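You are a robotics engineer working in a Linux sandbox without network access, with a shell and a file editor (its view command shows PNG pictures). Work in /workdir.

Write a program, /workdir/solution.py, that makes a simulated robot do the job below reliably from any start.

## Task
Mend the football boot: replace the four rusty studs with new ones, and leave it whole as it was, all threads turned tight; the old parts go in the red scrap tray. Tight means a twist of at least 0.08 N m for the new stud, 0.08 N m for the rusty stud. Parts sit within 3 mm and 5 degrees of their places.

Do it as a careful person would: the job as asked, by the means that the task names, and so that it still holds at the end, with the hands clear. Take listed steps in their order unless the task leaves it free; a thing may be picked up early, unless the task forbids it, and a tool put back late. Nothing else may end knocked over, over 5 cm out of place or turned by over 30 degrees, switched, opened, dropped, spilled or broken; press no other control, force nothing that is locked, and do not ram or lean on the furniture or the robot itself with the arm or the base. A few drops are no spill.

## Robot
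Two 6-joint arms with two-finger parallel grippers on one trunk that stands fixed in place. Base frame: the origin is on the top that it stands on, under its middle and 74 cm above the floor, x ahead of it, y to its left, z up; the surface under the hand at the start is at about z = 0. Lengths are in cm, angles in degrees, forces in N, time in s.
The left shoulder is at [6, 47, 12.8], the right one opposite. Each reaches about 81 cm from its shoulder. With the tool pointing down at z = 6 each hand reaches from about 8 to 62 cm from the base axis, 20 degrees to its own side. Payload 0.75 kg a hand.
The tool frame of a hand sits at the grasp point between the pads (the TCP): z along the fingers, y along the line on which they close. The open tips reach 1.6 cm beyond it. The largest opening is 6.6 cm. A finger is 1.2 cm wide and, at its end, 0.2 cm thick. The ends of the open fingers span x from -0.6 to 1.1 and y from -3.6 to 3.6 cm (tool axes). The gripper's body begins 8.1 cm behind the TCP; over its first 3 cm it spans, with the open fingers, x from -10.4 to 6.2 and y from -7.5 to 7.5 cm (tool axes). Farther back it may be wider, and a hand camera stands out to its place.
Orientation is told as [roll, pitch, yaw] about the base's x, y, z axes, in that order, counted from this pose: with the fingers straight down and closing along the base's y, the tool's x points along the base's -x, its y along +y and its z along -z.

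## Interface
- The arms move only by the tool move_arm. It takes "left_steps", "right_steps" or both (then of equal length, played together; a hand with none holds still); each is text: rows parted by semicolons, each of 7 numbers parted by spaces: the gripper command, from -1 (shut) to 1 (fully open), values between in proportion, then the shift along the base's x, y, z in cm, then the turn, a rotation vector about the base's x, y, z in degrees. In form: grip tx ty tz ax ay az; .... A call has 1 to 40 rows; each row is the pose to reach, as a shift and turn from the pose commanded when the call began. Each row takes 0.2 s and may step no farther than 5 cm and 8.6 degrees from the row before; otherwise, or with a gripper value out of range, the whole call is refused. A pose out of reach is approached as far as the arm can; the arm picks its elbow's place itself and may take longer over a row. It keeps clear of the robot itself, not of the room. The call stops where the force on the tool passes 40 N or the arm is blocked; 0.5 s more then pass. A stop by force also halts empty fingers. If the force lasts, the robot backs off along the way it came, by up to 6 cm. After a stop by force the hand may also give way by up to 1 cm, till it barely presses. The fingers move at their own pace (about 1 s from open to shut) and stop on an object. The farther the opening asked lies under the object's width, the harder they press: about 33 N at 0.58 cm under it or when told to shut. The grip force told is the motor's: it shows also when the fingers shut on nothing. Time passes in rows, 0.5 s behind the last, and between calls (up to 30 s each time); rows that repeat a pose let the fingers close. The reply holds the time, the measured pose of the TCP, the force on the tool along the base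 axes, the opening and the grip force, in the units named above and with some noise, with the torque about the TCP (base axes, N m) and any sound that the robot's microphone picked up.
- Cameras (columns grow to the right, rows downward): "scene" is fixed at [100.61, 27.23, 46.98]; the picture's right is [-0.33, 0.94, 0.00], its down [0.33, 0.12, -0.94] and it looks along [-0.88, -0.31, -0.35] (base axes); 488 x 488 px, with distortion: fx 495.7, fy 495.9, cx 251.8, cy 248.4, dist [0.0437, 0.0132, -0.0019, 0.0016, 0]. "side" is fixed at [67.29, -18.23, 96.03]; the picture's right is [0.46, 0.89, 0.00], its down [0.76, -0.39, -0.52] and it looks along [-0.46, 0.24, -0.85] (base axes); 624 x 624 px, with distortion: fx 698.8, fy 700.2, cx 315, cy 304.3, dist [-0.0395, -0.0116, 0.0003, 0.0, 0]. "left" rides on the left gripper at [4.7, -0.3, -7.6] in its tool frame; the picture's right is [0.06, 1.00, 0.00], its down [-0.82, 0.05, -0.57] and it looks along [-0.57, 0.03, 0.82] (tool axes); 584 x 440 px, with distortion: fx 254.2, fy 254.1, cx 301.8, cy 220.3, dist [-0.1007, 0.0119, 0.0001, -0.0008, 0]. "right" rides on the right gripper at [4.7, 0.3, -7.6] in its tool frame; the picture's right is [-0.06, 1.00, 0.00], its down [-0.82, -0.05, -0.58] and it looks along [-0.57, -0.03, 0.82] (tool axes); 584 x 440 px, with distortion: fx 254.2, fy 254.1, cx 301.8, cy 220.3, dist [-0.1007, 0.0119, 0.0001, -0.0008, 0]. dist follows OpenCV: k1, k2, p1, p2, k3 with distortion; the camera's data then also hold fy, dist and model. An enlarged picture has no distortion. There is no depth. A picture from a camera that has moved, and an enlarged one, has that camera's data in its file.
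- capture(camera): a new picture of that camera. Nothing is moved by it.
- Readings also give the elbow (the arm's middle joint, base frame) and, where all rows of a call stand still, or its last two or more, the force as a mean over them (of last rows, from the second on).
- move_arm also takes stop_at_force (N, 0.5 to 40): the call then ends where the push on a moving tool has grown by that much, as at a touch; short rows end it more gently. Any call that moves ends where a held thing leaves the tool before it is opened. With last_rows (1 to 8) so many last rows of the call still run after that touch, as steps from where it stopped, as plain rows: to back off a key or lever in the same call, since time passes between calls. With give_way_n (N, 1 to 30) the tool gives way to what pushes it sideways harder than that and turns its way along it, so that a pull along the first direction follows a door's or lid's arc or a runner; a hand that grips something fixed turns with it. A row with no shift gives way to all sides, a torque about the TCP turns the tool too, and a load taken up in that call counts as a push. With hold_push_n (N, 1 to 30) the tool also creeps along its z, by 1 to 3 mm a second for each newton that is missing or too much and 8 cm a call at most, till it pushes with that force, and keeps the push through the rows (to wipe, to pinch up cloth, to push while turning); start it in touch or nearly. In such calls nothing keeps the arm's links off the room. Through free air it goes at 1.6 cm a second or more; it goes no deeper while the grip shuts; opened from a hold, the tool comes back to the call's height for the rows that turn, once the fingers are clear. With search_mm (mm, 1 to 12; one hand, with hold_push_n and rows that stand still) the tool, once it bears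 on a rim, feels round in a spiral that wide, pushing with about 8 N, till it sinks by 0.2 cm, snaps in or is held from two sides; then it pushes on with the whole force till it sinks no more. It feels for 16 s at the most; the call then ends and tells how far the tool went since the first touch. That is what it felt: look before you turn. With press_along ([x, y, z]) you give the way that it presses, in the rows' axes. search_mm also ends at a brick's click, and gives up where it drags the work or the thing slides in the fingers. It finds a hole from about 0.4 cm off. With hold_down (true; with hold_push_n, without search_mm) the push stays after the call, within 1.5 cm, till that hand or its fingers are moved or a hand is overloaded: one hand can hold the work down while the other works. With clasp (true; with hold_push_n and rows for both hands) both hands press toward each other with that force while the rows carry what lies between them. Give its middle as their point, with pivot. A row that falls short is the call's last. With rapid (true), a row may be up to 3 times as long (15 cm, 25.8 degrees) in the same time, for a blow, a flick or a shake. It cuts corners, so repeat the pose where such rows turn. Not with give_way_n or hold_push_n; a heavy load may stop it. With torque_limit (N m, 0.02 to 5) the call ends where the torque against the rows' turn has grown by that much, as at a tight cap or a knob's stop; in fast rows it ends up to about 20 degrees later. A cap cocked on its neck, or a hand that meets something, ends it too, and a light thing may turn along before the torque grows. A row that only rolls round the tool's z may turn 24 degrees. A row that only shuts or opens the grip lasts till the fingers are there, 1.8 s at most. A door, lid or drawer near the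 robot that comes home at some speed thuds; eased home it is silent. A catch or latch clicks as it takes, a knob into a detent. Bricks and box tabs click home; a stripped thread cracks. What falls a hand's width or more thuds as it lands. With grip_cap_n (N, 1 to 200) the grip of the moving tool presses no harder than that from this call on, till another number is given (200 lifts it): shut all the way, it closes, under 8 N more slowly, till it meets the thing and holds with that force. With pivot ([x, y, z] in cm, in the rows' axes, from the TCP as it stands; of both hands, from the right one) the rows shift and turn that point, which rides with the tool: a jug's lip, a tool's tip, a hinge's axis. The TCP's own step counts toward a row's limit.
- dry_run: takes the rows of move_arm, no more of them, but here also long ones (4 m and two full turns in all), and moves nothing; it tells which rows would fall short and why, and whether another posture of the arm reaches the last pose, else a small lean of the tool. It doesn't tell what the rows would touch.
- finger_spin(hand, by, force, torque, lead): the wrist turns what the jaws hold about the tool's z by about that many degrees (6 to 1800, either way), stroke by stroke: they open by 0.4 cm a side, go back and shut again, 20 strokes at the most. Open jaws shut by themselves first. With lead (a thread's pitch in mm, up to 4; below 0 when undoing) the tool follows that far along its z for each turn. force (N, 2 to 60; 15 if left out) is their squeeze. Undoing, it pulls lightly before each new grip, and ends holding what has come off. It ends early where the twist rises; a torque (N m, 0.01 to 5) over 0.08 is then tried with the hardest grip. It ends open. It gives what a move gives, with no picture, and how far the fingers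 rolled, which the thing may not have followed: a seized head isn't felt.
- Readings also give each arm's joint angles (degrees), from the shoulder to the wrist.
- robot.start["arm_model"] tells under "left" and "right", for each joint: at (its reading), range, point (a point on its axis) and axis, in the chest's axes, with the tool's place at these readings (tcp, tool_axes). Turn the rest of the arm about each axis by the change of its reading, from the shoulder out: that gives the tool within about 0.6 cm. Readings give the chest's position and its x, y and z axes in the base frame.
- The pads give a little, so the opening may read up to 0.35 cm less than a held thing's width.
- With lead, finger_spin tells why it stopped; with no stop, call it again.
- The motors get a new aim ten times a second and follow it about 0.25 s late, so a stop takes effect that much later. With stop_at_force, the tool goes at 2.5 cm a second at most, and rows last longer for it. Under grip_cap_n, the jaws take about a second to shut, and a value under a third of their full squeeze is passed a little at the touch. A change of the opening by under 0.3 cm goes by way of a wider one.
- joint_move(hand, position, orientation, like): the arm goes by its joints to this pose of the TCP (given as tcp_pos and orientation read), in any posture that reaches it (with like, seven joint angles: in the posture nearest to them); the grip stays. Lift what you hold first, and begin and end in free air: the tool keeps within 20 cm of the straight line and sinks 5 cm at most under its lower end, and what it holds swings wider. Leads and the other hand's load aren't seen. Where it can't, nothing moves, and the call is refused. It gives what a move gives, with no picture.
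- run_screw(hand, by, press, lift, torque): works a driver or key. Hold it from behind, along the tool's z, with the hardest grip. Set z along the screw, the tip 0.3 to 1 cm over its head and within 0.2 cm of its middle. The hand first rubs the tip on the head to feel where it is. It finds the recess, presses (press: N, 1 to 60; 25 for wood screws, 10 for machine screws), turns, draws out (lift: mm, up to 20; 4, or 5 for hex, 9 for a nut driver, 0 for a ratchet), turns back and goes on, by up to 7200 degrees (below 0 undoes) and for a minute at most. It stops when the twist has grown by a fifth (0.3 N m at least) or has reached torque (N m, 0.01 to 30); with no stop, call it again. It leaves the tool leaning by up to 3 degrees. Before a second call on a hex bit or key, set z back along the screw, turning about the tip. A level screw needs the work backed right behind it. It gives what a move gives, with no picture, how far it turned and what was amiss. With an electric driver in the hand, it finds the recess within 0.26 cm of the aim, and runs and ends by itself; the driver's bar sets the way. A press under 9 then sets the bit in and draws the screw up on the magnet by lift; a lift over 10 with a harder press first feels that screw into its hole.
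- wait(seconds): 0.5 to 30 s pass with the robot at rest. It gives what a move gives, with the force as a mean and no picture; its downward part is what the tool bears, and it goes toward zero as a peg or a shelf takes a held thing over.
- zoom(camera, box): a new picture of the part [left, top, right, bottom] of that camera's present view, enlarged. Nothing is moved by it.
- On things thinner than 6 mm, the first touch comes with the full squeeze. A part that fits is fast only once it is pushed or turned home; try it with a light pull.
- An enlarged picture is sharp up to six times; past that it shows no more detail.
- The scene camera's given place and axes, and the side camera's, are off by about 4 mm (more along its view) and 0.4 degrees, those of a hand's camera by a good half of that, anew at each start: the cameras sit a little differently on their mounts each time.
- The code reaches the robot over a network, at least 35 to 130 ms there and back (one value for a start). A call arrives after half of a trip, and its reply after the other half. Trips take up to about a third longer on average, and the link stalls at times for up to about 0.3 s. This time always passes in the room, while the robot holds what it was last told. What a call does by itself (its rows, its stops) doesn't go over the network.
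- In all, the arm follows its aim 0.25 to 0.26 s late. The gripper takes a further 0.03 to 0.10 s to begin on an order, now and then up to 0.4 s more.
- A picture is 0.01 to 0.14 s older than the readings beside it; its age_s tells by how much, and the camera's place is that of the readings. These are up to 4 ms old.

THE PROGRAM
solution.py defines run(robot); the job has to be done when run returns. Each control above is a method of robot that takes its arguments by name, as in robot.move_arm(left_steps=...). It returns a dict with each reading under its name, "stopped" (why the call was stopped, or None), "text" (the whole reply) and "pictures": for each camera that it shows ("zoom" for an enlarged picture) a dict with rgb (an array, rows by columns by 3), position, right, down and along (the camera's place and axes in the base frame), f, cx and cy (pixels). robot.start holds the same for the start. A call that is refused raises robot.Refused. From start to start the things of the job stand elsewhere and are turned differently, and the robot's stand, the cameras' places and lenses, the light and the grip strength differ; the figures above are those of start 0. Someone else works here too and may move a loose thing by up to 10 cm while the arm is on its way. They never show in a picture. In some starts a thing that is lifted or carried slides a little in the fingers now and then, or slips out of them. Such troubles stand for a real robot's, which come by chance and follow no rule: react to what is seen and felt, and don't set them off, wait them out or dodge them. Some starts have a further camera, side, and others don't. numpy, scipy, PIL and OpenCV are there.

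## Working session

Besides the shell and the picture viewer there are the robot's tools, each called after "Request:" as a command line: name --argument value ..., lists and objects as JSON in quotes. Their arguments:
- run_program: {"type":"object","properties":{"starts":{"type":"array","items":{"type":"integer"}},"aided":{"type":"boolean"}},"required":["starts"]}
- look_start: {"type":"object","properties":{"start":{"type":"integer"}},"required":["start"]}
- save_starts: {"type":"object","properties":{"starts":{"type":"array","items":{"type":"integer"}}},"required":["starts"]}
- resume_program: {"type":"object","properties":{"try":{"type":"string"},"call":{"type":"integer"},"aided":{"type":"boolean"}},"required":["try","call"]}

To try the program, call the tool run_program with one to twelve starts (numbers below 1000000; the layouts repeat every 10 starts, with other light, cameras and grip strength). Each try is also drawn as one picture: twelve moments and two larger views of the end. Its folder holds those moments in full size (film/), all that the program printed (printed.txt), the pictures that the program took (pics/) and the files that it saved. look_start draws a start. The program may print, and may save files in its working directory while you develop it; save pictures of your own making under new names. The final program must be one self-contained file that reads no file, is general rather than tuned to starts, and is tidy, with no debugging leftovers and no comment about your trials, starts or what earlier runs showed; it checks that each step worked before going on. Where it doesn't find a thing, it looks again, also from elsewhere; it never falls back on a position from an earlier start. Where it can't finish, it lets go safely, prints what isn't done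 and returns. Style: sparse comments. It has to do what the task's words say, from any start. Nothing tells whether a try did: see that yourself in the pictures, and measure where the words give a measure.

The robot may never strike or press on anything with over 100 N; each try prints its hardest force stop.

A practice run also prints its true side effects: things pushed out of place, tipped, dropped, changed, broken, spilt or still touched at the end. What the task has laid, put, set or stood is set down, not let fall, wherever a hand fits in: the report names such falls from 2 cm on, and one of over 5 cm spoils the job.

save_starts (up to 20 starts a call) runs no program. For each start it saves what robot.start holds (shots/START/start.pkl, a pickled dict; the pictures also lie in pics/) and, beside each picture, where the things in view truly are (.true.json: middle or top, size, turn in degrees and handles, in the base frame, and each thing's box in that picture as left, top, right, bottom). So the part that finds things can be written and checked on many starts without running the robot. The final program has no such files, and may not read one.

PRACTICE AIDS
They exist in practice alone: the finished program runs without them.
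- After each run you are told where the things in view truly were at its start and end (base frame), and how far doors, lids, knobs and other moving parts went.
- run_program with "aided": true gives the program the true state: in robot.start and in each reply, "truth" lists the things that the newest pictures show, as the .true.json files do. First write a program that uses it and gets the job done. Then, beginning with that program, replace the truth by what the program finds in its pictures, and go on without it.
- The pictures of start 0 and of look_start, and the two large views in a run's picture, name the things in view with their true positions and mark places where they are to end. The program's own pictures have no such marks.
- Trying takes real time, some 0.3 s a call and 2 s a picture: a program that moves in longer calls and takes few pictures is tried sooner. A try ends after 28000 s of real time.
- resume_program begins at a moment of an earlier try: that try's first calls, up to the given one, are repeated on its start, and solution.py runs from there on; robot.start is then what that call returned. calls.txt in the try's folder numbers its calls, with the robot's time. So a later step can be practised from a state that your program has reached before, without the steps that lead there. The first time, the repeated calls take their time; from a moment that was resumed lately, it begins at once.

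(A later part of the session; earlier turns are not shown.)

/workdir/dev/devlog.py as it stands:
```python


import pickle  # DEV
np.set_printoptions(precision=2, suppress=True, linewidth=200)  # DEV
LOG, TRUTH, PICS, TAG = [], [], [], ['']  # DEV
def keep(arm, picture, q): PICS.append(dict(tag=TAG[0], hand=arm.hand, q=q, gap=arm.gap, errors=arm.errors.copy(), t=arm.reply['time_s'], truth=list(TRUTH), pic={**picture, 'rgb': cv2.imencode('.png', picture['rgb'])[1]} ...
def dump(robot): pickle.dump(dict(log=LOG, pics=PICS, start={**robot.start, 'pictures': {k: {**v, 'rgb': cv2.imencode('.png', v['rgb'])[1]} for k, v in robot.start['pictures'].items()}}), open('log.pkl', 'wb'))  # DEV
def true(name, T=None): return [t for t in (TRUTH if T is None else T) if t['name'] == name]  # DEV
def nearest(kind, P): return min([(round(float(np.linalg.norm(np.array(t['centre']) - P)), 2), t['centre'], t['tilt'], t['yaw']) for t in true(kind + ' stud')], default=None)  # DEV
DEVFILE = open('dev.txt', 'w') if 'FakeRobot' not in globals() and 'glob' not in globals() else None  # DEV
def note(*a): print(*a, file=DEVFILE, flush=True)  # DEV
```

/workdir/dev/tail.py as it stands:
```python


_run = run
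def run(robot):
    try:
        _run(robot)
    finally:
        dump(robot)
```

```bash
cd /workdir && cat src/e_bench.py
```

```text
OPENING, STROKE = 3.2, 330
STEADY_ELBOW = 40  # a straighter arm cannot hold its height
COLLAR_GAP = 1.54, 1.74
HALF_WIDTH = 57.5
TABLE = np.array([(7, -HALF_WIDTH), (64, HALF_WIDTH)])


def refit_boot(views, guess):
    """The boot's pose as the arm meets it here, from pictures taken close together."""
    spread = np.array([1, 1, 0.15, 0.7, 0.7, 3])
    level = np.r_[guess[:2], 0, 0, 0, guess[5]]

    def errors(x):
        return np.concatenate([np.arcsinh(edge_errors(view, x) / 2) for view in views] + [(x - level) / spread])

    return least_squares(errors, guess, max_nfev=20).x


def holding(arm, point, depth, R):
    """The posture that has this point between the pads, `depth` short of the tips."""
    return arm.solve(point - R[..., 2] * (TIP - depth), R)


def by_roll(arm, postures):
    return sorted(postures, key=lambda q: -q[5] * np.sign(arm.q[5]))


class Bench:
    """What is known of the things on the table, and the ways of looking at them."""

    def __init__(self, robot):
        self.arms = [Arm(robot, 'left'), Arm(robot, 'right')]
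        self.boot = self.board = self.tray = None
        self.states = [None] * len(SEATS)
        self.studs, self.last_missed = [], np.zeros(3)
        self.random = np.random.default_rng(0)

    def seat(self, index):
        return place_points(self.boot, np.r_[SEATS[index], SEAT_Z])

    def inlay(self):
        return place_points(self.boot, edge_points(INLAY, 7)[0])

    def boot_boxes(self):
        parts = ((-4.6, 5.1, 5, 7, SOLE_Z), (6.3, 4, 6, 7, SOLE_Z), (0, 2.7, 14.3, 7, SOLE_Z), (-10, 4, 2, 7, SOLE_Z),
                 (8, 2.5, 2.5, 0, 8), (0, 7, 12.5, 0, 1))
        return [box(place_points(self.boot, np.array([0, y, SOLE_Z])), self.boot[5], *size) for y, *size in parts]

    def boxes(self, leave_out=None):
        """Everything that a hand must keep clear of, but for one stud or seat."""
        boxes = [box((0, 0), 0, 5, 5, 0, 70)] + [box(arm.chain.shoulder, 0, 9, 9, 0, 8) for arm in self.arms]
        boxes += [box((30, side * (HALF_WIDTH + 20)), 0, 60, 20, 0, 99) for side in (-1, 1)]
        if self.boot is None:
            return boxes + [box((35, 0), 0, 25, 30, 0, 17)]
        boxes += self.boot_boxes() + [box(self.seat(i), 0, 0.9, 0.9, 13, SEAT_Z if state == 'empty' else 16.5)
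                                      for i, state in enumerate(self.states) if i != leave_out]
        if self.board is not None:
            boxes += [box(self.board, self.board[2], *BOARD, 0, 0.9), box(self.board, self.board[2], *BOARD - 1.5, 0, 1.7)]
        if self.tray is not None:
            for way in np.vstack([np.eye(2), -np.eye(2)]):
                middle = self.tray[:2] + about(2, self.tray[2])[:2, :2] @ (way * (TRAY - 0.4))
                boxes.append(box(middle, self.tray[2], *np.where(way, 0.6, TRAY), 0, 2.4))
        return boxes + [box(stud.centre, 0, 0.85, 0.85, 0, stud.centre[2] + 1)
                        for stud in self.studs if stud is not leave_out]

    def in_sight(self, eye, points):
        """Which points on the table are seen past the boot."""
        part = np.clip((np.array([6, 9, 12, 15, 16.5]) - 1) / (eye[..., 2, None] - 1), 0, 1)
        line = points[..., None, :] + part[..., None] * (eye - points)[..., None, :]
        return box_distance(line, self.boot_boxes()).min(-1) > 1.3

    def in_tray(self, points):
        return self.tray is not None and box_distance(points, [box(self.tray, self.tray[2], *TRAY, -1, 5)]) < 0

    def use(self, arm):
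        """Gets the other arm out of the way."""
        for other in self.arms:
            if other is not arm:
                self.park(other)

    def park(self, arm):
        if np.abs(arm.q[:5] - PARK).max() > 5:
            arm.travel(np.r_[PARK, arm.q[5]], self.boxes())

    def picture(self, arm, q, point=None, radius=None):
        arm.travel(q, self.boxes())
        arm.rest()
        return arm.look(point, radius)

    def boot_in(self, view):
        """Whether the boot is found in a picture, where it was or else anywhere."""
        if self.boot is not None and fit_view(view, self.boot, self.states):
            return True
        yaws = range(-180, 180, 6) if self.boot is None else self.boot[5] + np.arange(-42, 43, 6)
        guess = spot_boot(view, yaws)
        return guess is not None and fit_view(view, guess, self.states)

    def aimed(self, arm, middle, distances, spread):
        """Postures, drawn by chance, in which the fingers point at the level of the sole near a place."""
        lean = turn(np.c_[self.random.normal(0, 24, (600, 2)), np.zeros(600)])
        R = lean @ tool_frame(self.random.uniform(-180, 180, 600))
        aims = np.c_[self.random.normal(middle[:2], spread, (600, 2)), np.full(600, SOLE_Z)]
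        postures = arm.solve(aims - R[..., 2] * self.random.uniform(*distances, (600, 1)), R)
        postures = postures[arm.slack(postures) > 4]
        return postures[arm.clearance(postures, self.boxes()) > 4]

    def find_boot(self, arm):
        """Looks for the boot until a picture shows it from toe to heel."""
        guess = np.array([34, 0, 0, 0, 0, 0]) if self.boot is None else self.boot
        outline = edge_points(SOLE, 2)[0]
        for attempt in range(14):
            postures = self.aimed(arm, guess, (13, 22), 6)[:60]
            middle = guess + np.r_[self.random.normal(0, 0.5 * attempt, 2), np.zeros(4)]
            shares = would_show(arm, postures, place_points(middle, outline * [1.5, 1.15, 1])).mean(1)
            view = self.picture(arm, postures[shares.argmax()])
            found = self.boot_in(view)  # DEV
            note('  find boot', arm.hand, '%.2f' % shares.max(), found and (view.boot, shows(view, place_points(view.boot, outline)).mean()))  # DEV
            if self.boot_in(view):
                guess = np.r_[view.boot[:2], 0, 0, 0, view.boot[5]]
                if shows(view, place_points(view.boot, outline)).mean() > (0.9 if self.boot is None else 0.6):
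                    self.boot = guess
                    return
        raise Trouble('the boot is not to be seen')

    def calibrate(self, arm):
        """Looks at the boot from many sides to learn the arm's errors and what is in the seats."""
        self.use(arm)
        arm.grip(OPENING)
        known = self.boot if any(other.white is not None for other in self.arms) else None
        self.boot = known
        TAG[0] = 'find'  # DEV
        self.find_boot(arm)
        TAG[0] = 'cal'  # DEV
        postures = self.aimed(arm, place_points(self.boot, np.array([0, 2, SOLE_Z])), (6, 16), 2)[:40]
        postures = postures[would_show(arm, postures, self.inlay()).mean(1) > 0.6][:11]
        views = [self.picture(arm, q) for q in by_roll(arm, postures)]
        for _ in range(2):
            views = [view for view in views if self.boot_in(view)]
            if len(views) < 7:
                raise Trouble('the boot is seen too seldom')
            boot, misfit = calibrate(arm, views)
            if misfit.max() > 3:
                arm.correct(np.zeros(15))
                raise Trouble('the pictures of the boot do not agree')
            self.boot, self.states = boot, [a or b for a, b in zip(self.states, seat_states(views, boot))]
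        note('calibrated', arm.hand, len(views), arm.errors, self.boot, misfit.max(), self.states)  # DEV
        if known is not None and np.linalg.norm(known[:2] - boot[:2]) < 2.5:
            arm.correct(arm.errors + np.r_[np.zeros(6), known[:2] - boot[:2], np.zeros(7)])
            self.boot = np.r_[known[:2], boot[2:]]
        arm.white = np.median([view.white for view in views], 0).astype(np.float32)

    def over_seat(self, arm, index, rise=0.0):
        """The posture for turning a stud, leaning as little as the reach allows, and that lean."""
        point = self.seat(index) + (0.4 + rise) * UP
        out = unit((point - arm.chain.shoulder) * [1, 1, 0])
        leans = np.arange(0, 40, 0.5)
        R = turn(np.outer(leans, np.cross(out, UP))) @ tool_frame(bearing(out))
        postures = holding(arm, point, 0.1, R)
        good = (arm.slack(postures) > 0) & (postures[:, 2] > STEADY_ELBOW)
        k = np.argmax(np.r_[good[:-1], True])
        return postures[k], leans[k]

    def seat_lookouts(self, arm, index):
        """Postures just above a seat that show the inlay, with the wrist turned two ways if that can be."""
        postures = np.array([np.r_[self.over_seat(arm, index, rise)[0][:5], roll]
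                             for rise in (3.5, 6.5, 10) for roll in range(-165, 166, 15)])
        shares = would_show(arm, postures, self.inlay()).mean(1)
        worth = shares - 0.05 * (arm.pose(postures)[0][:, 2] - SEAT_Z)
        first = np.argmax(worth - (shares < 0.7))
        others = (np.abs(wrap(postures[:, 5] - postures[first, 5])) > 100) & (shares >= 0.7)
        return by_roll(arm, postures[[first] + [np.argmax(worth + 9 * others)] * int(others.any())])

    def locate_seat(self, arm, index):
        """Finds where a seat is for this arm; returns what is in it."""
        self.use(arm)
        TAG[0] = 'seat'  # DEV
        for _ in range(4):
            before = self.seat(index)
            views = [self.picture(arm, q) for q in self.seat_lookouts(arm, index)]
            views = [view for view in views if self.boot_in(view)]
            if not views:
                self.find_boot(arm)
                continue
            if np.hypot(*(views[0].boot - views[-1].boot)[:2]) > 0.8:
                views = views[-1:]
            self.boot = refit_boot(views, views[-1].boot)
            note('  seat', index, arm.hand, len(views), self.boot, seat_states(views, self.boot)[index], [(t['centre'], t['yaw']) for t in true('football boot')])  # DEV
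            if np.linalg.norm(self.seat(index) - before) < 1.5:
                return seat_states(views, self.boot)[index]
        raise Trouble('the boot cannot be placed exactly')

    def lookouts(self, arm):
        """Postures from which, together, this arm's side of the table is seen twice."""
        side = np.sign(arm.chain.shoulder[1])
        x, y, heading, pitch = self.random.uniform((10, -8, -180, -10), (52, 42, 180, 20), (500, 4)).T
        postures = arm.solve(np.c_[x, y * side, np.full(500, 25)], tool_frame(heading, pitch))
        postures = postures[arm.slack(postures) > 3]
        postures = postures[arm.clearance(postures, self.boxes()) > 4][:150]
        x, y = grid(np.arange(10, 60, 3), side * np.arange(-10, 50, 3))
        cells = np.c_[x, y, np.ones(len(x))]
        eyes = [arm.camera(q)[0] for q in postures]
        seen = would_show(arm, postures, cells)
        seen &= [(unit(eye - cells)[:, 2] > 0.7) & self.in_sight(eye, cells) for eye in eyes]
        worth, chosen = np.ones(len(cells)), []
        for _ in range(7):
            best = np.argmax(np.dot(seen, worth))
            chosen.append(postures[best])
            worth[seen[best]] *= 0.3
            seen[best] = False
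        return by_roll(arm, chosen)

    def survey(self, arm):
        """Looks over this arm's side of the table for the board, the tray and loose studs."""
        self.use(arm)
        arm.grip(OPENING)
        TAG[0] = 'survey'  # DEV
        self.take_stock([self.picture(arm, q) for q in self.lookouts(arm)])

    def take_stock(self, views):
        board, share = fit_rectangle(views, 'board', 0.9, BOARD)
        self.board = board if share > 0.7 else self.board
        tray, share = fit_rectangle(views, 'tray', 2, TRAY)
        self.tray = tray if share > 0.8 else self.tray
        free = [unhidden(view) for view in views]

        def watchers(point):
            return np.array([shows(view, point[None], mask)[0] and self.in_sight(view.p, point)
                             and unit(view.p - point)[2] > 0.62 for view, mask in zip(views, free)])

        studs = []
        for kind in ('new', 'rusty'):
            spots = [(k, p) for k, view in enumerate(views) for p in spot_studs(view, kind)
                     if (p[:2] > TABLE[0]).all() and (p[:2] < TABLE[1]).all() and watchers(p)[k]
                     and not (kind == 'rusty' and self.in_tray(p))]
            while spots:
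                groups = [[s for s in spots if np.linalg.norm(s[1] - p) < 1.4] for _, p in spots]
                group = max(groups, key=len)
                spots = [s for s in spots if not any(s is member for member in group)]
                point, votes = np.mean([p for _, p in group], 0), len({k for k, _ in group})
                share = votes / max(watchers(point).sum(), 1.5)
                if share >= 0.45 and all(np.linalg.norm(point[:2] - s.centre[:2]) > 1.7 for s in studs):
                    studs.append(Stud(kind, np.r_[point[:2], 0.9]))
                    studs[-1].promise = share + 0.1 * votes

        def apart(stud, others, distance):
            return all(np.linalg.norm((stud.centre - other.centre)[:2]) > distance for other in others)

        kept = [s for s in self.studs if (s.seen_by and not apart(s, studs, 1))
                or (watchers(s.centre).sum() < 2 and apart(s, studs, 2))]
        self.studs = kept + [stud for stud in studs if apart(stud, kept, 1)]
        note('  stock', self.board, self.tray, [(s.kind, s.centre[:2], round(s.promise, 2)) for s in self.studs])  # DEV

    def viewpoints(self, arm, point):
        """Three postures that look at a point from close by and from different sides."""
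        heading, lean, way, distance = grid(np.arange(0, 360, 30) + self.random.uniform(0, 30), (0, 18, 36),
                                            range(0, 360, 60), (6, 10, 16))
        R = turn(np.c_[np.cos(np.radians(way)), np.sin(np.radians(way)), 0 * way] * lean[:, None]) @ tool_frame(heading)
        postures = arm.solve(point - R[..., 2] * distance[:, None], R)
        eyes = point + R @ arm.mount[0] - R[..., 2] * distance[:, None]
        good = np.flatnonzero((arm.slack(postures) > 2) & ((lean > 0) | (way == 0)) & self.in_sight(eyes, point))
        good = good[arm.clearance(postures[good], self.boxes()) > 2]
        sights = unit(eyes[good] - point)
        worth, chosen = -0.02 * distance[good] - 0.004 * lean[good] - 2 * np.abs(sights[:, 2] - 0.9), []
        for _ in range(min(3, len(good))):
            best = np.argmax(worth)
            chosen.append(postures[good[best]])
            worth = worth - np.maximum(0.65 - np.linalg.norm(sights - sights[best], axis=1), 0) * 2
        return by_roll(arm, chosen)

    def inspect(self, arm, stud):
        """Finds out exactly how a stud lies, or that it is not there."""
        postures = self.viewpoints(arm, stud.centre)
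        if len(postures) < 3:
            raise OutOfReach('a stud cannot be seen from close by')
        self.use(arm)
        arm.grip(OPENING)
        TAG[0] = 'stud'  # DEV
        views = [self.picture(arm, q, stud.centre, 3.2) for q in postures]
        fit = fit_stud(views, stud.kind, np.r_[stud.centre[:2], 0.9])
        note('  inspect', arm.hand, stud.kind, fit.centre, 'tilt %.0f %.0f match %.2f' % (fit.tilt, bearing(fit.axis), fit.match), LOG[-1][1], nearest(stud.kind, fit.centre))  # DEV
        if fit.match < 0.53 or not stands_out(views, fit) or not 0 < fit.centre[2] < 3.3:
            self.studs.remove(stud)
            self.last_missed = stud.centre if stud.promise > 1 else self.last_missed
        else:
            stud.centre, stud.axis, stud.seen_by = np.maximum(fit.centre, [-99, -99, 0.55]), fit.axis, arm
```

```bash
cd /workdir && cat src/f_hands.py
```

```text
DEPTH = 0.35  # how far the tips reach past the middle of a loose stud's collar
START_TWIST = 16
TIGHT = 0.13  # N m
Way = collections.namedtuple('Way', 'cost arm pitch R opening')
Load = collections.namedtuple('Load', 'kind pitch')


class Hands(Bench):
    """Ways of taking, setting down and turning studs."""

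    def __init__(self, robot):
        super().__init__(robot)
        self.trim = dict.fromkeys(self.arms, 0.0)
        self.strokes, self.loose_seats = collections.Counter(), set()

    def ways(self, arm, stud, leave_out=None, twist=0):
        """The best pose of the hand round a stud, for each pitch of the fingers against the stud's axis."""
        spin, pitch = grid(range(0, 360, 15), range(-135, 136, 5))
        tilt = stud.tilt % 180 if stud.kind == 'rusty' else stud.tilt
        R = about(2, bearing(stud.axis)) @ about(1, tilt) @ tool_frame(spin, pitch)
        good = (lean_of(R) < (72 if twist else 56)) & (np.abs(R[:, 2, 1]) < 0.1)
        R, pitch = R[good], pitch[good]
        postures = np.array([holding(arm, stud.centre, DEPTH, R), holding(arm, stud.centre, DEPTH - 3.5, R),
                             holding(arm, stud.centre, DEPTH, about(2, -twist) @ R)])
        slack = np.minimum(arm.slack(postures).min(0), postures[0, :, 2] - STEADY_ELBOW + 3)
        slack = np.where(np.ptp(postures[..., 5], axis=0) < 90, slack, -1)
        R, pitch, postures, slack = R[slack > 0], pitch[slack > 0], postures[:, slack > 0], slack[slack > 0]
        boxes = [b for b in self.boxes(stud if leave_out is None else leave_out) if box_distance(stud.centre, [b]) < 30]
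        effort = (lean_of(R) / 25 + np.abs(postures[0]) @ [0, 0, 0, 1 / 60, 0, 1 / 600] + np.maximum(1 - slack / 8, 0)
                  + np.maximum(-pitch, 0) / 60 + np.maximum(1 - arm.clearance(postures[1], boxes, OPENING) / 3, 0))
        ways = {}
        for opening, extra in ((3.6, 0),) if stud.kind is None else ((OPENING, 0), (2.6, 0.7)):
            room = arm.clearance(postures[:3 if twist else 2], boxes, opening).min(0)
            costs = effort + extra + 3 * np.maximum(0.8 - room, 0)
            for k in np.flatnonzero(room > 0.25):
                if pitch[k] not in ways or costs[k] < ways[pitch[k]].cost:
                    ways[pitch[k]] = Way(costs[k], arm, pitch[k], R[k], opening)
        return ways

    def seat_ways(self, arm, index):
        ways = self.ways(arm, Stud('new', self.seat(index) + 0.9 * UP), index, START_TWIST)
        return {pitch: way for pitch, way in ways.items() if pitch >= -40}

    def check_hold(self, arm):
        if arm.gap < 0.4:
            raise Trouble('the stud has slipped out of the fingers')

    def check_collar(self, arm):
        self.check_hold(arm)
        if not COLLAR_GAP[0] < arm.gap < COLLAR_GAP[1]:
            raise Trouble('the stud is not held by its collar')

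    def pick(self, stud, way, exact=True):
        arm, R = way.arm, way.R
        self.use(arm)
        arm.grip(way.opening)
        TAG[0] = 'pick'  # DEV
        above = holding(arm, stud.centre, DEPTH - 3.5, R)
        fit = refit_stud(self.picture(arm, above, stud.centre, 2.6), stud)
        note('  pick', arm.hand, stud.kind, 'pitch', way.pitch, 'lean %.0f' % lean_of(R), 'cost %.1f' % way.cost, way.opening, 'shift', fit.centre - stud.centre, 'match %.2f' % fit.match, nearest(stud.kind, fit.centre))  # DEV
        stud.seen_by = None
        if fit.match < 0.4 or np.linalg.norm(fit.centre - stud.centre) > 0.4:
            raise Trouble('the stud is no longer where it was seen')
        arm.go(holding(arm, fit.centre, DEPTH - 0.4, R))
        arm.settle(holding(arm, fit.centre, DEPTH, R))
        arm.rest()
        arm.grip(0)
        note('     gap', arm.gap, arm.p + (TIP - DEPTH) * arm.R[:, 2] - fit.centre, arm.reply[arm.hand + '_grip_force'])  # DEV
        if not COLLAR_GAP[0] < arm.gap < COLLAR_GAP[1] and (exact and stud.kind == 'new' or arm.gap < 1.1):
            raise Trouble('the fingers missed the collar')
        self.studs.remove(stud)
        arm.load = Load(stud.kind, way.pitch)
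        arm.go(above)
        self.check_hold(arm)

    def lower(self, arm, centre, R):
        """Brings the stud in the fingers down onto what is under this place."""
        q = holding(arm, centre + 0.9 * UP, DEPTH, R)
        with contextlib.suppress(Bump):
            arm.go(q + 0.1 * (arm.q - q))
            arm.settle(q)
            arm.creep(-0.24, 2.3, 8.5)

    def release(self, arm, opening=OPENING):
        """Opens the fingers where they are and draws them back."""
        arm.rest()
        arm.grip(opening)
        arm.load = None
        for way in (unit(UP - arm.R[:, 2]), UP, unit(UP + unit(arm.chain.shoulder - arm.p))):
            q = arm.solve(arm.p + 3.5 * way, arm.R)
            if arm.slack(q) > -3:
                return arm.go(q)
        arm.go(arm.q - [0, 5, 0, 0, 0, 0])

    def set_down(self, place, way):
        arm = way.arm
        arm.travel(holding(arm, place.centre, DEPTH - 3.5, way.R), self.boxes())
        self.check_hold(arm)
        self.lower(arm, place.centre, way.R)
        note('  set down', arm.hand, place.centre, 'tilt %.0f' % place.tilt, 'lean %.0f' % lean_of(way.R), arm.p + (TIP - DEPTH) * arm.R[:, 2] - place.centre, arm.gap, arm.reply['time_s'])  # DEV
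        self.check_hold(arm)
        self.release(arm, way.opening)

    def socket_lookout(self, arm, seat, R):
        """The posture nearest to the socket in which the stud in the fingers does not hide it."""
        back, rise, tip = grid(np.arange(0, 7.0), (0, 2), (0, -10, 10, -20, 20))
        order = np.argsort(back + rise + np.abs(tip) / 4)
        shifts = np.outer(rise, UP) - np.outer(back, unit(R[:, 0] * [1, 1, 0]))
        postures = holding(arm, seat + 0.9 * UP - 4.5 * R[:, 2] + shifts, DEPTH, R @ about(1, tip))[order]
        postures = postures[(arm.slack(postures) > 0) & (postures[:, 2] > STEADY_ELBOW - 10)]
        postures = np.vstack([postures[arm.clearance(postures, self.boxes()) > 0.5],
                              holding(arm, seat + 0.9 * UP, DEPTH - 3.5, R)])
        return postures[would_show(arm, postures, seat + 0.85 * circle(8)).sum(1).argmax()]

    def find_socket(self, arm, index):
        """The way for the stud in the fingers into a socket, and where a close look shows that socket."""
        for _ in range(3):
            way, seat = self.seat_ways(arm, index).get(arm.load.pitch), self.seat(index)
            if way is None:
                raise OutOfReach('the socket is out of reach')
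            TAG[0] = 'insert'  # DEV
            socket = spot_socket(self.picture(arm, self.socket_lookout(arm, seat, way.R), seat, 3), seat)
            note('  insert', index, arm.hand, 'pitch', way.pitch, 'cost %.1f' % way.cost, 'elbow %.0f' % arm.q[2], 'shift', socket is not None and socket - seat, '%.2f' % LOG[-1][1], self.boot, 'stud off', (lambda t: t and (arm.R.T @ (np.array(t[1]) - np.array(true('football boot')[0]['centre']) + np.r_[self.boot[:2], 7.3] - 0.2 * UP - arm.p) - [0, 0, TIP - DEPTH], t[2]))(true('football boot') and nearest('new', arm.p)))  # DEV
            self.check_collar(arm)
            if socket is not None and np.linalg.norm(socket - seat) < 1:
                return way, socket
            if self.locate_seat(arm, index) == 'new':
                self.states[index] = 'new'
                self.loose_seats.add(index)
                raise Trouble('the socket is not empty')
        raise Trouble('the socket is not to be seen')

    def insert(self, arm, index):
        """Sets the stud in the fingers into a socket and starts its thread."""
        way, socket = self.find_socket(arm, index)
        arm.travel(holding(arm, socket + 0.9 * UP, DEPTH - 3.5, way.R), self.boxes())
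        across = unit(way.R[:, 1] * [1, 1, 0])
        along = np.cross(across, UP)
        for a, b in ((0, 0), (0.28, 0), (-0.28, 0), (0, 0.28), (0, -0.28), (0.55, 0), (-0.55, 0)):
            centre = socket + 0.9 * UP + a * along + b * across
            self.lower(arm, centre, way.R)
            note('     lowered', a, b, arm.p + (TIP - DEPTH) * arm.R[:, 2] - centre, arm.gap, arm.support)  # DEV
            self.check_hold(arm)
            if self.thread_takes(arm):
                self.states[index], self.strokes[index] = 'new', 0
                self.loose_seats.add(index)
                return self.release(arm, way.opening)
            self.check_collar(arm)
        raise Trouble('the stud does not find the socket')

    def thread_takes(self, arm):
        """Twists the stud a little and tries it with a light pull."""
        centre, R = arm.p + (TIP - DEPTH) * arm.R[:, 2], arm.R
        for angle in (START_TWIST / 2, START_TWIST):
            with contextlib.suppress(Bump):
                arm.go(holding(arm, centre, DEPTH, about(2, -angle) @ R))
        return self.resists_pull(arm)

    def resists_pull(self, arm):
        z = arm.p[2]  # DEV
        held_back = arm.creep(0.3, 0.45, 12.5)
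        note('     pull', held_back, '%.2f' % (arm.p[2] - z), arm.gap, arm.reply[arm.hand + '_contact_force'], arm.reply['time_s'])  # DEV
        return held_back and arm.gap > 0.4

    def take_hold(self, arm, index, sense, rise):
        """Shuts the fingers on the collar of a stud in its seat, with the wrist wound back for a stroke."""
        for attempt in range(5):
            roll = -sense * arm.chain.sign[5] * STROKE / 2
            q = np.r_[self.over_seat(arm, index, rise + self.trim[arm])[0][:5], roll]
            arm.grip(OPENING)
            if np.linalg.norm(arm.pose(q)[0] - arm.p) > 0.8:
                arm.travel(np.r_[self.over_seat(arm, index, 2.5)[0][:5], roll], self.boxes(index))
            arm.go(q)
            arm.settle(q)
            arm.rest()
            arm.grip(0)
            note('     hold', index, arm.hand, 'gap', arm.gap, arm.p - arm.pose(q)[0], 'trim %.2f' % self.trim[arm], arm.reply[arm.hand + '_contact_force'], arm.reply['time_s'])  # DEV
            if COLLAR_GAP[0] < arm.gap < COLLAR_GAP[1]:
                return
            if 1 < arm.gap < 2.3:
                self.trim[arm] = np.clip(self.trim[arm] + (0.2 if arm.gap > COLLAR_GAP[1] else -0.2), -0.6, 0.6)
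            if attempt % 2 or not 1 < arm.gap < 2.3:
                self.release(arm)
                self.locate_seat(arm, index)
        raise Trouble('the fingers do not find the collar')

    def lift_out(self, arm, index):
        self.states[index], arm.load = 'empty', Load(self.states[index], 0)
        arm.go(np.r_[self.over_seat(arm, index, 3.5)[0][:5], arm.q[5]])
        self.check_hold(arm)

    def unscrew(self, arm, index):
        """Turns a rusty stud until it comes away in the fingers."""
        for _ in range(9):
            self.take_hold(arm, index, -1, min(0.06 * self.strokes[index], 0.25))
            arm.roll(-STROKE)
            self.strokes[index] += 1
            if self.strokes[index] > 3 and not self.resists_pull(arm):
                self.check_hold(arm)
                return self.lift_out(arm, index)
            arm.rest()
        raise Trouble('the rusty stud does not come free')

    def tighten(self, arm, index):
        """Turns a new stud home until the wrist feels well over the twist asked for."""
        for _ in range(11):
            self.take_hold(arm, index, 1, max(0.25 - 0.06 * self.strokes[index], 0))
            stopped = arm.roll(STROKE - 30, 23.8 if self.strokes[index] < 5 else 10, torque_limit=TIGHT)
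            note('     stroke', self.strokes[index], 'q6 %.0f' % arm.q[5], 'twist %.2f' % arm.twist, arm.gap, stopped and stopped[:70])  # DEV
            if not stopped:
                self.strokes[index] += 1
            elif self.is_tight(arm):
                return self.release(arm)
        if not self.resists_pull(arm) and arm.gap > 0.4:
            self.lift_out(arm, index)
        raise Trouble('the new stud does not come tight')

    def is_tight(self, arm):
        """Leans into the turn by small steps until the twist has twice been felt."""
        felt = 0
        while felt < 2 and COLLAR_GAP[0] < arm.gap < COLLAR_GAP[1] and arm.q[5] * arm.chain.sign[5] < STROKE / 2:
            arm.roll(2 if felt else 4)
            note('        twist %.2f' % arm.twist, 'q6 %.0f' % arm.q[5], arm.gap)  # DEV
            felt = felt + 1 if arm.twist > TIGHT else 0
        return felt == 2 and arm.gap > COLLAR_GAP[0]
```

```bash
cd /workdir && cat src/g_job.py; cat dev/mk.sh dev/x_drop.py
```

```text
def pair(takes, leaves):
    """The cheapest way to take a stud and to leave it again without changing the grip."""
    pairs = [(takes[pitch].cost + leaves[pitch].cost, takes[pitch], leaves[pitch]) for pitch in takes if pitch in leaves]
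    return cheapest(pairs)


def cheapest(pairs):
    return min(pairs, key=lambda item: item[0], default=(99, None, None))


class Job(Hands):
    """Decides what is to be done next, and what to do when a step fails."""

    def __init__(self, robot):
        super().__init__(robot)
        self.surveyed, self.worn = set(), set()
        self.scrapped, self.reviewed = 0, False
        self.failures = collections.Counter()

    def nearest_first(self, point):
        return sorted(self.arms, key=lambda arm: np.linalg.norm(point[:2] - arm.chain.shoulder[:2]))

    def turner(self, index, preferred=None):
        arms = self.nearest_first(self.seat(index))
        return min(arms, key=lambda arm: self.over_seat(arm, index)[1] - 3 * (arm is preferred))

    def free_spots(self, arms, near):
        """Clear places on the table within easy reach of these arms."""
        x, y = grid(range(12, 56, 2), range(-44, 45, 2))
        points, boxes = np.c_[x, y, np.full(len(x), 0.9)], self.boxes()
        room = np.minimum(box_distance(points, boxes) + 4, box_distance(points + 10 * UP, boxes))
        reach = np.array([np.linalg.norm((points - arm.chain.shoulder)[:, :2], axis=1) for arm in arms])
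        worth = np.minimum(room, 14) - 0.5 * np.maximum(np.abs(reach - 40) - 6, 0).max(0)
        worth = np.where((room > 7) & ~self.in_tray(points), worth - 0.05 * np.linalg.norm(points - near, axis=1), -99)
        for _ in range(4):
            spot = points[worth.argmax()]
            worth[np.linalg.norm(points - spot, axis=1) < 6] = -99
            yield spot

    def waysides(self, kind, groups, near):
        """Poses in which a stud could be left within reach of a group of arms, the handiest first."""
        spots = [spot for arms in groups for spot in self.free_spots(arms, near)]
        yield from (Stud(kind, spot) for spot in spots)
        yield from (Stud(kind, spot, axis_of(90, heading)) for spot in spots[::2] for heading in range(0, 360, 30))

    def leave_on_table(self, place, way):
        self.set_down(place, way)
        self.studs.append(place)

    def put_aside(self, arm, plan=None):
        """Sets the stud in the fingers down on the table, where `plan` can take it up if that is given."""
        for place in self.waysides(arm.load.kind, [self.arms if plan else [arm]], arm.p):
            way = self.ways(arm, place).get(arm.load.pitch)
            if way and (plan is None or plan(place)[1]):
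                return self.leave_on_table(place, way)
        raise Trouble('there is no room to set the stud down')

    def take(self, stud, plan):
        """Picks a stud up as `plan` wants it and returns the arm, or else does what brings that nearer."""
        _, way, _ = plan(stud)
        if way is None:
            self.relocate(stud, plan)
        elif stud.seen_by is not way.arm:
            self.inspect(way.arm, stud)
        else:
            self.pick(stud, way)
            return way.arm

    def relocate(self, stud, plan):
        """Moves a stud that cannot be used as it lies into a pose in which it can, or else just into the open."""
        for exact, arm in itertools.product((True, False), self.nearest_first(stud.centre)):
            takes = self.ways(arm, stud if exact else Stud(None, stud.centre), stud)
            for place in self.waysides(stud.kind, [[arm], self.arms], stud.centre) if takes else ():
                _, take, leave = pair(takes, self.ways(arm, place, stud))
                if take and (plan(place)[1] if exact else place.tilt == 0):
                    if stud.seen_by is not arm:
                        return self.inspect(arm, stud)
                    self.pick(stud, take, exact)
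                    return self.leave_on_table(place, leave._replace(opening=take.opening))
        stud.seen_by, stud.promise = None, stud.promise - 1
        raise Trouble(f'a {stud.kind} stud lies where the fingers cannot take it')

    def inspected(self, kind, count):
        """Up to so many loose studs whose pose is known; the table is searched again if some are missing."""
        found = self.inspect_known(kind, count)
        for arm in self.nearest_first(self.last_missed):
            if len(found) < count:
                self.survey(arm)
                found = self.inspect_known(kind, count)
        if not found:
            raise Trouble(f'no loose {kind} stud is to be seen')
        return found

    def inspect_known(self, kind, count):
        found = []
        for stud in sorted((s for s in self.studs if s.kind == kind), key=lambda s: -s.promise - 9 * bool(s.seen_by)):
            for arm in self.nearest_first(stud.centre if kind == 'new' else 0.8 * stud.centre[:2] + 0.2 * self.tray[:2]):
                if len(found) < count and stud in self.studs and not stud.seen_by:
                    with contextlib.suppress(OutOfReach):
                        self.inspect(arm, stud)
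            found += [stud] if stud.seen_by else []
        return found[:count]

    def tray_place(self, axis=UP):
        along = about(2, self.tray[2]) @ [0, (-1.4, 1.4, -4.2, 4.2)[self.scrapped % 4], 0]
        return Stud('rusty', np.r_[self.tray[:2], 1.3] + along, axis)

    def tray_ways(self, arm):
        ways = {}
        for axis in [UP] + [axis_of(90, self.tray[2] + heading) for heading in range(0, 360, 90)]:
            for pitch, way in self.ways(arm, self.tray_place(axis)).items():
                ways[pitch] = min(way, ways.get(pitch, way), key=lambda w: w.cost)
        return ways

    def scrap_plan(self, stud):
        return cheapest([pair(self.ways(arm, stud), self.tray_ways(arm)) for arm in self.arms])

    def tray_lookouts(self, arm):
        """Postures that show all of the tray from above, the best first."""
        heading, pitch, distance = grid(self.tray[2] + np.arange(0, 360, 15), (-10, 0, 10, 20), (26, 30, 35))
        R = tool_frame(heading, pitch)
        postures = arm.solve(np.r_[self.tray[:2], 2] - R @ arm.mount[0] - R @ unit([-0.13, 0, 1]) * distance[:, None], R)
        good = np.flatnonzero(arm.slack(postures) > 0)
        good = good[arm.clearance(postures[good], self.boxes()) > 2]
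        outline = np.r_[self.tray[:2], 2] + block(*np.outer(np.r_[TRAY + 1, 0], (-1, 1)), 3) @ about(2, self.tray[2]).T
        worth = would_show(arm, postures[good], outline).mean(1) - 0.005 * distance[good] - 0.002 * np.abs(pitch[good] + 8)
        return postures[good[np.argsort(0.0001 * np.abs(postures[good, 5] - arm.q[5]) - worth)]]

    def look_at_tray(self, arm):
        """A picture of the whole tray; its place is brought up to date."""
        for _ in range(3):
            TAG[0] = 'tray'  # DEV
            for q in self.tray_lookouts(arm)[:1]:
                view, before = self.picture(arm, q), self.tray
                tray, share = fit_rectangle([view], 'tray', 2, TRAY, before)
                note('  tray', tray, '%.2f' % share, self.tray, [(t['centre'], t['yaw']) for t in true('red scrap tray')])  # DEV
                self.tray = tray if share > 0.75 else before
                if share > 0.75 and np.linalg.norm(tray[:2] - before[:2]) < 1.5:
                    return view
            self.take_stock([self.picture(arm, q) for q in self.lookouts(arm)])
        raise Trouble('the tray is not where it was seen')

    def to_tray(self, arm):
        """Sets the stud in the fingers down in the tray, after a last look at where that stands."""
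        if arm.load.pitch in self.tray_ways(arm):
            self.look_at_tray(arm)
        way = self.tray_ways(arm).get(arm.load.pitch)
        if way is None:
            return self.put_aside(arm, self.scrap_plan)
        self.set_down(self.tray_place(), way)
        self.scrapped += 1
        self.failures.clear()

    def count_tray(self):
        arm = self.nearest_first(self.tray)[0]
        self.use(arm)
        arm.grip(OPENING)
        self.scrapped = count_scrap(self.look_at_tray(arm), self.tray)
        note('  count', self.scrapped, LOG[-1:])  # DEV

    def learn(self, arm):
        """Calibrate an arm."""
        self.calibrate(arm)

    def look_round(self, arm):
        """Look over the table."""
        self.survey(arm)
        self.surveyed.add(arm)

    def find_tray(self):
        """Find the scrap tray."""
        for arm in self.arms:
            self.survey(arm)
        if self.tray is None:
            raise Trouble('the tray is not to be seen')

    def remove(self, index):
        """Unscrew a rusty stud."""
        self.worn.add(index)
        arm = self.turner(index, self.nearest_first(self.tray)[0])
        arm.grip(OPENING)
        if self.locate_seat(arm, index) == 'empty':
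            self.states[index] = 'empty'
        else:
            self.unscrew(arm, index)
            self.to_tray(arm)

    def unscrapped(self):
        return sum(self.states[index] != 'rusty' for index in self.worn) - self.scrapped

    def scrap(self):
        """Bring a rusty stud to the tray."""
        if not any(stud.kind == 'rusty' for stud in self.studs):
            self.count_tray()
        if self.unscrapped() > 0:
            arm = self.take(self.inspected('rusty', 1)[0], self.scrap_plan)
            if arm:
                self.to_tray(arm)

    def fit(self):
        """Set a new stud into an empty socket."""
        empty = [index for index, state in enumerate(self.states) if state == 'empty']
        studs = self.inspected('new', len(empty))
        seats = [{arm: self.seat_ways(arm, index) for arm in self.arms} for index in empty]

        def plans(stud):
            takes = {arm: self.ways(arm, stud) for arm in self.arms}
            return [cheapest([pair(takes[arm], seat[arm]) for arm in self.arms]) for seat in seats]

        costs = np.array([[plan[0] for plan in plans(stud)] for stud in studs])
        note('  costs', str(costs.round(1).tolist()))  # DEV
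        shares = zip(*linear_sum_assignment(costs))
        row, column = max(shares, key=lambda cell: (studs[cell[0]].promise > 0, -costs[cell]))
        arm = self.take(studs[row], lambda stud: plans(stud)[column])
        if arm:
            self.insert(arm, empty[column])
            self.failures.clear()

    def finish(self, index):
        """Turn a new stud tight."""
        arm = self.turner(index)
        arm.grip(OPENING)
        if self.locate_seat(arm, index) == 'empty':
            self.states[index] = 'empty'
        else:
            self.tighten(arm, index)
        self.loose_seats.remove(index)

    def review(self):
        """Check the boot and the tray."""
        self.count_tray()
        arm = self.nearest_first(self.tray)[0]
        TAG[0] = 'review'  # DEV
        postures = self.aimed(arm, self.boot, (8, 15), 4)[:60]
        points = np.vstack([self.inlay()[:6]] + [self.seat(index) for index in range(len(SEATS))])
        postures = postures[np.argsort(-would_show(arm, postures, points).sum(1))[:3]]
        views = [self.picture(arm, q) for q in by_roll(arm, postures)]
        seen = seat_states([view for view in views if self.boot_in(view)], self.boot)
        note('  review', seen)  # DEV
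        for index, state in enumerate(seen):
            if state != 'new':
                self.states[index] = self.locate_seat(self.turner(index), index) or self.states[index]
        self.reviewed = not self.steps_at_hand()

    def steps_at_hand(self):
        steps = [(self.scrap,)] * (self.unscrapped() > 0)
        steps += [(self.remove, index) for index, state in enumerate(self.states) if state == 'rusty']
        steps += [(self.finish, index) for index in self.loose_seats if self.states[index] == 'new']
        return steps + [(self.fit,)] * ('empty' in self.states)

    def steps(self):
        """The steps still to be done, the most urgent first."""
        for arm in self.arms[::-1]:
            if arm.load:
                return [(self.empty_hand, arm)]
            if arm.white is None:
                return [(self.learn, arm)]
            if arm not in self.surveyed:
                return [(self.look_round, arm)]
        if self.tray is None:
            return [(self.find_tray,)]
        return self.steps_at_hand() or [(self.review,)] * (not self.reviewed)

    def empty_hand(self, arm):
        """Set down the stud in the fingers."""
        self.check_hold(arm)
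        self.put_aside(arm)

    def free_fingers(self):
        """Opens fingers that a failed step has left shut on nothing, or on a stud that needs no holding."""
        for arm in self.arms:
            if arm.load and arm.gap < 0.4:
                self.last_missed, arm.load = arm.p, None
            if arm.gap_asked == 0 and not arm.load:
                self.release(arm)

    def work(self):
        for _ in range(110):
            step = next((step for step in self.steps() if self.failures[step] < 7), None)
            if step is None:
                break
            LOG.append(('state', max(a.reply['time_s'] for a in self.arms), self.boot, self.board, self.tray, list(self.states), [(s.kind, s.centre, s.axis, s.promise, s.seen_by and s.seen_by.hand) for s in self.studs], [(a.errors, a.q, a.white) for a in self.arms]))  # DEV
            note('STEP', step[0].__name__, [getattr(a, 'hand', a) for a in step[1:]], max(a.reply['time_s'] for a in self.arms))  # DEV
            try:
                step[0](*step[1:])
            except Trouble as trouble:
                print(f'{step[0].__doc__} Not yet: {trouble}.')
                note('TROUBLE', trouble)  # DEV
                self.failures[step] += 1
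                with contextlib.suppress(Trouble):
                    self.free_fingers()

    def leave(self):
        for arm in self.arms:
            with contextlib.suppress(Trouble):
                if arm.gap_asked == 0:
                    if arm.load:
                        arm.creep(-0.8, 45, 8.5)
                    self.release(arm)
                self.park(arm)


def run(robot):
    job = Job(robot)
    job.work()
    job.leave()
    undone = job.steps() + job.steps_at_hand()
    print('Not done: ' + ' '.join({step[0].__doc__: 0 for step in undone}) if undone else 'The boot is mended.')
#!/bin/bash
# usage: mk.sh [extra dev files]  -> dev solution ; mk.sh final -> stripped
cd /workdir
if [ "$1" = final ]; then cat src/[a-z]_*.py | grep -v '# DEV$' > solution.py; else cat src/a_geom.py dev/devlog.py $(ls src/[b-z]_*.py) "$@" dev/tail.py > solution.py; fi
python3 -m py_compile solution.py && wc -l solution.py


_send = Arm.send
DROPS = dict(n=0, rng=None)
def send_with_drops(self, q):
    if DROPS['rng'] is None:
        DROPS['rng'] = np.random.default_rng(int(self.robot.start['pictures']['scene']['rgb'].sum()))
    rng = DROPS['rng']
    if self.load and self.gap > 0.4 and self.gap_asked == 0 and np.abs(q - self.q)[:5].max() > 3.5 and DROPS['n'] < 5 and rng.random() < 0.13:
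        _send(self, self.q + rng.uniform(0.2, 1) * (q - self.q))
        DROPS['n'] += 1
        note('DROP', self.hand, self.load, self.p.round(1), self.reply['time_s'])
        self.grip(3.0)
        self.grip(0)
        raise Bump('test drop')
    _send(self, q)
Arm.send = send_with_drops
```

```bash
cd /workdir && cp -r src /tmp/src_029 && dev/mk.sh final && grep -n "truth\|LOG\|note(" solution.py | head
```

```text
1618 solution.py
```

Request:
run_program --starts '[65,66]'

```text
start 65: the program ran to its end; ended at 1073 s after 837 calls; force stops 0; side effects: none; picture: runs/030_start65/film.png
truly, at the start (base frame, cm): new stud middle [37.0, 41.4, 1.1], turned -39.0 degrees; new stud middle [34.3, 9.8, 15.1], turned -90.0 degrees; new stud middle [18.7, 33.1, 1.1], turned 178.0 degrees; new stud middle [50.0, 26.2, 0.9], turned 169.0 degrees; new stud middle [29.0, -8.2, 15.1], turned -90.0 degrees; new stud middle [43.5, 5.3, 1.1], turned -18.0 degrees; rusty stud middle [29.7, 9.8, 14.9], turned -90.0 degrees; rusty stud middle [28.8, -2.6, 14.9], turned -90.0 degrees; rusty stud middle [35.5, -2.6, 14.9], turned -90.0 degrees; rusty stud middle [34.9, -8.2, 14.9], turned -90.0 degrees; scrap top [35.5, -29.8, 0.4], turned -97.0 degrees; football boot middle [32.0, -0.7, 7.3], turned -90.0 degrees; stud board middle [41.0, 29.3, 0.9], turned -95.0 degrees; red scrap tray middle [35.5, -29.8, 1.2], turned -97.0 degrees
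truly, at the end (base frame, cm): new stud middle [29.8, 9.8, 15.1], turned -158.0 degrees; new stud middle [34.4, 9.8, 15.1], turned -90.0 degrees; new stud middle [28.8, -2.6, 15.1], turned -154.0 degrees; new stud middle [34.9, -8.2, 15.1], turned 4.0 degrees; new stud middle [29.0, -8.2, 15.1], turned -90.0 degrees; new stud middle [35.5, -2.6, 15.1], turned -50.0 degrees; rusty stud middle [35.3, -31.3, 1.3], turned -140.0 degrees; rusty stud middle [35.6, -28.4, 1.3], turned -79.0 degrees; rusty stud middle [34.9, -33.9, 1.3], turned -31.0 degrees; rusty stud middle [36.2, -25.6, 1.3], turned 165.0 degrees; scrap top [35.7, -29.6, 0.4], turned -97.0 degrees; red scrap tray middle [35.7, -29.6, 1.2], turned -97.0 degrees; stud board middle [41.0, 29.3, 0.9], turned -95.0 degrees
The boot is mended.

start 66: the program ran to its end; ended at 1089 s after 822 calls; force stops 0; side effects: none; picture: runs/030_start66/film.png
truly, at the start (base frame, cm): new stud middle [36.9, 33.8, 2.0], turned 152.0 degrees; new stud middle [34.3, 9.8, 15.1], turned -90.0 degrees; new stud middle [41.5, 22.9, 1.1], turned 146.0 degrees; new stud middle [43.1, 12.8, 1.1], turned 65.0 degrees; new stud middle [29.0, -8.2, 15.1], turned -90.0 degrees; new stud middle [41.9, 4.8, 1.1], turned -105.0 degrees; rusty stud middle [29.7, 9.8, 14.9], turned -90.0 degrees; rusty stud middle [28.8, -2.6, 14.9], turned -90.0 degrees; rusty stud middle [35.5, -2.6, 14.9], turned -90.0 degrees; rusty stud middle [34.9, -8.2, 14.9], turned -90.0 degrees; scrap top [29.8, -32.0, 0.4], turned -84.0 degrees; football boot middle [32.0, -0.7, 7.3], turned -90.0 degrees; stud board middle [31.0, 27.8, 0.9], turned -90.0 degrees; red scrap tray middle [29.8, -32.0, 1.2], turned -84.0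 degrees
truly, at the end (base frame, cm): new stud middle [29.7, 9.8, 15.1], turned 12.0 degrees; new stud middle [34.3, 9.8, 15.1], turned -90.0 degrees; new stud middle [28.8, -2.6, 15.1], turned 6.0 degrees; new stud middle [35.5, -2.6, 15.1], turned 121.0 degrees; new stud middle [29.0, -8.2, 15.1], turned -90.0 degrees; new stud middle [34.9, -8.2, 15.1], turned -138.0 degrees; rusty stud middle [30.2, -33.7, 1.3], turned 10.0 degrees; rusty stud middle [30.0, -30.9, 1.3], turned -78.0 degrees; rusty stud middle [30.3, -36.4, 1.3], turned -16.0 degrees; rusty stud middle [29.8, -28.1, 1.3], turned 164.0 degrees; scrap top [30.0, -32.3, 0.4], turned -85.0 degrees; red scrap tray middle [30.0, -32.3, 1.2], turned -85.0 degrees; stud board middle [31.0, 27.8, 0.9], turned -90.0 degrees
The boot is mended.
```

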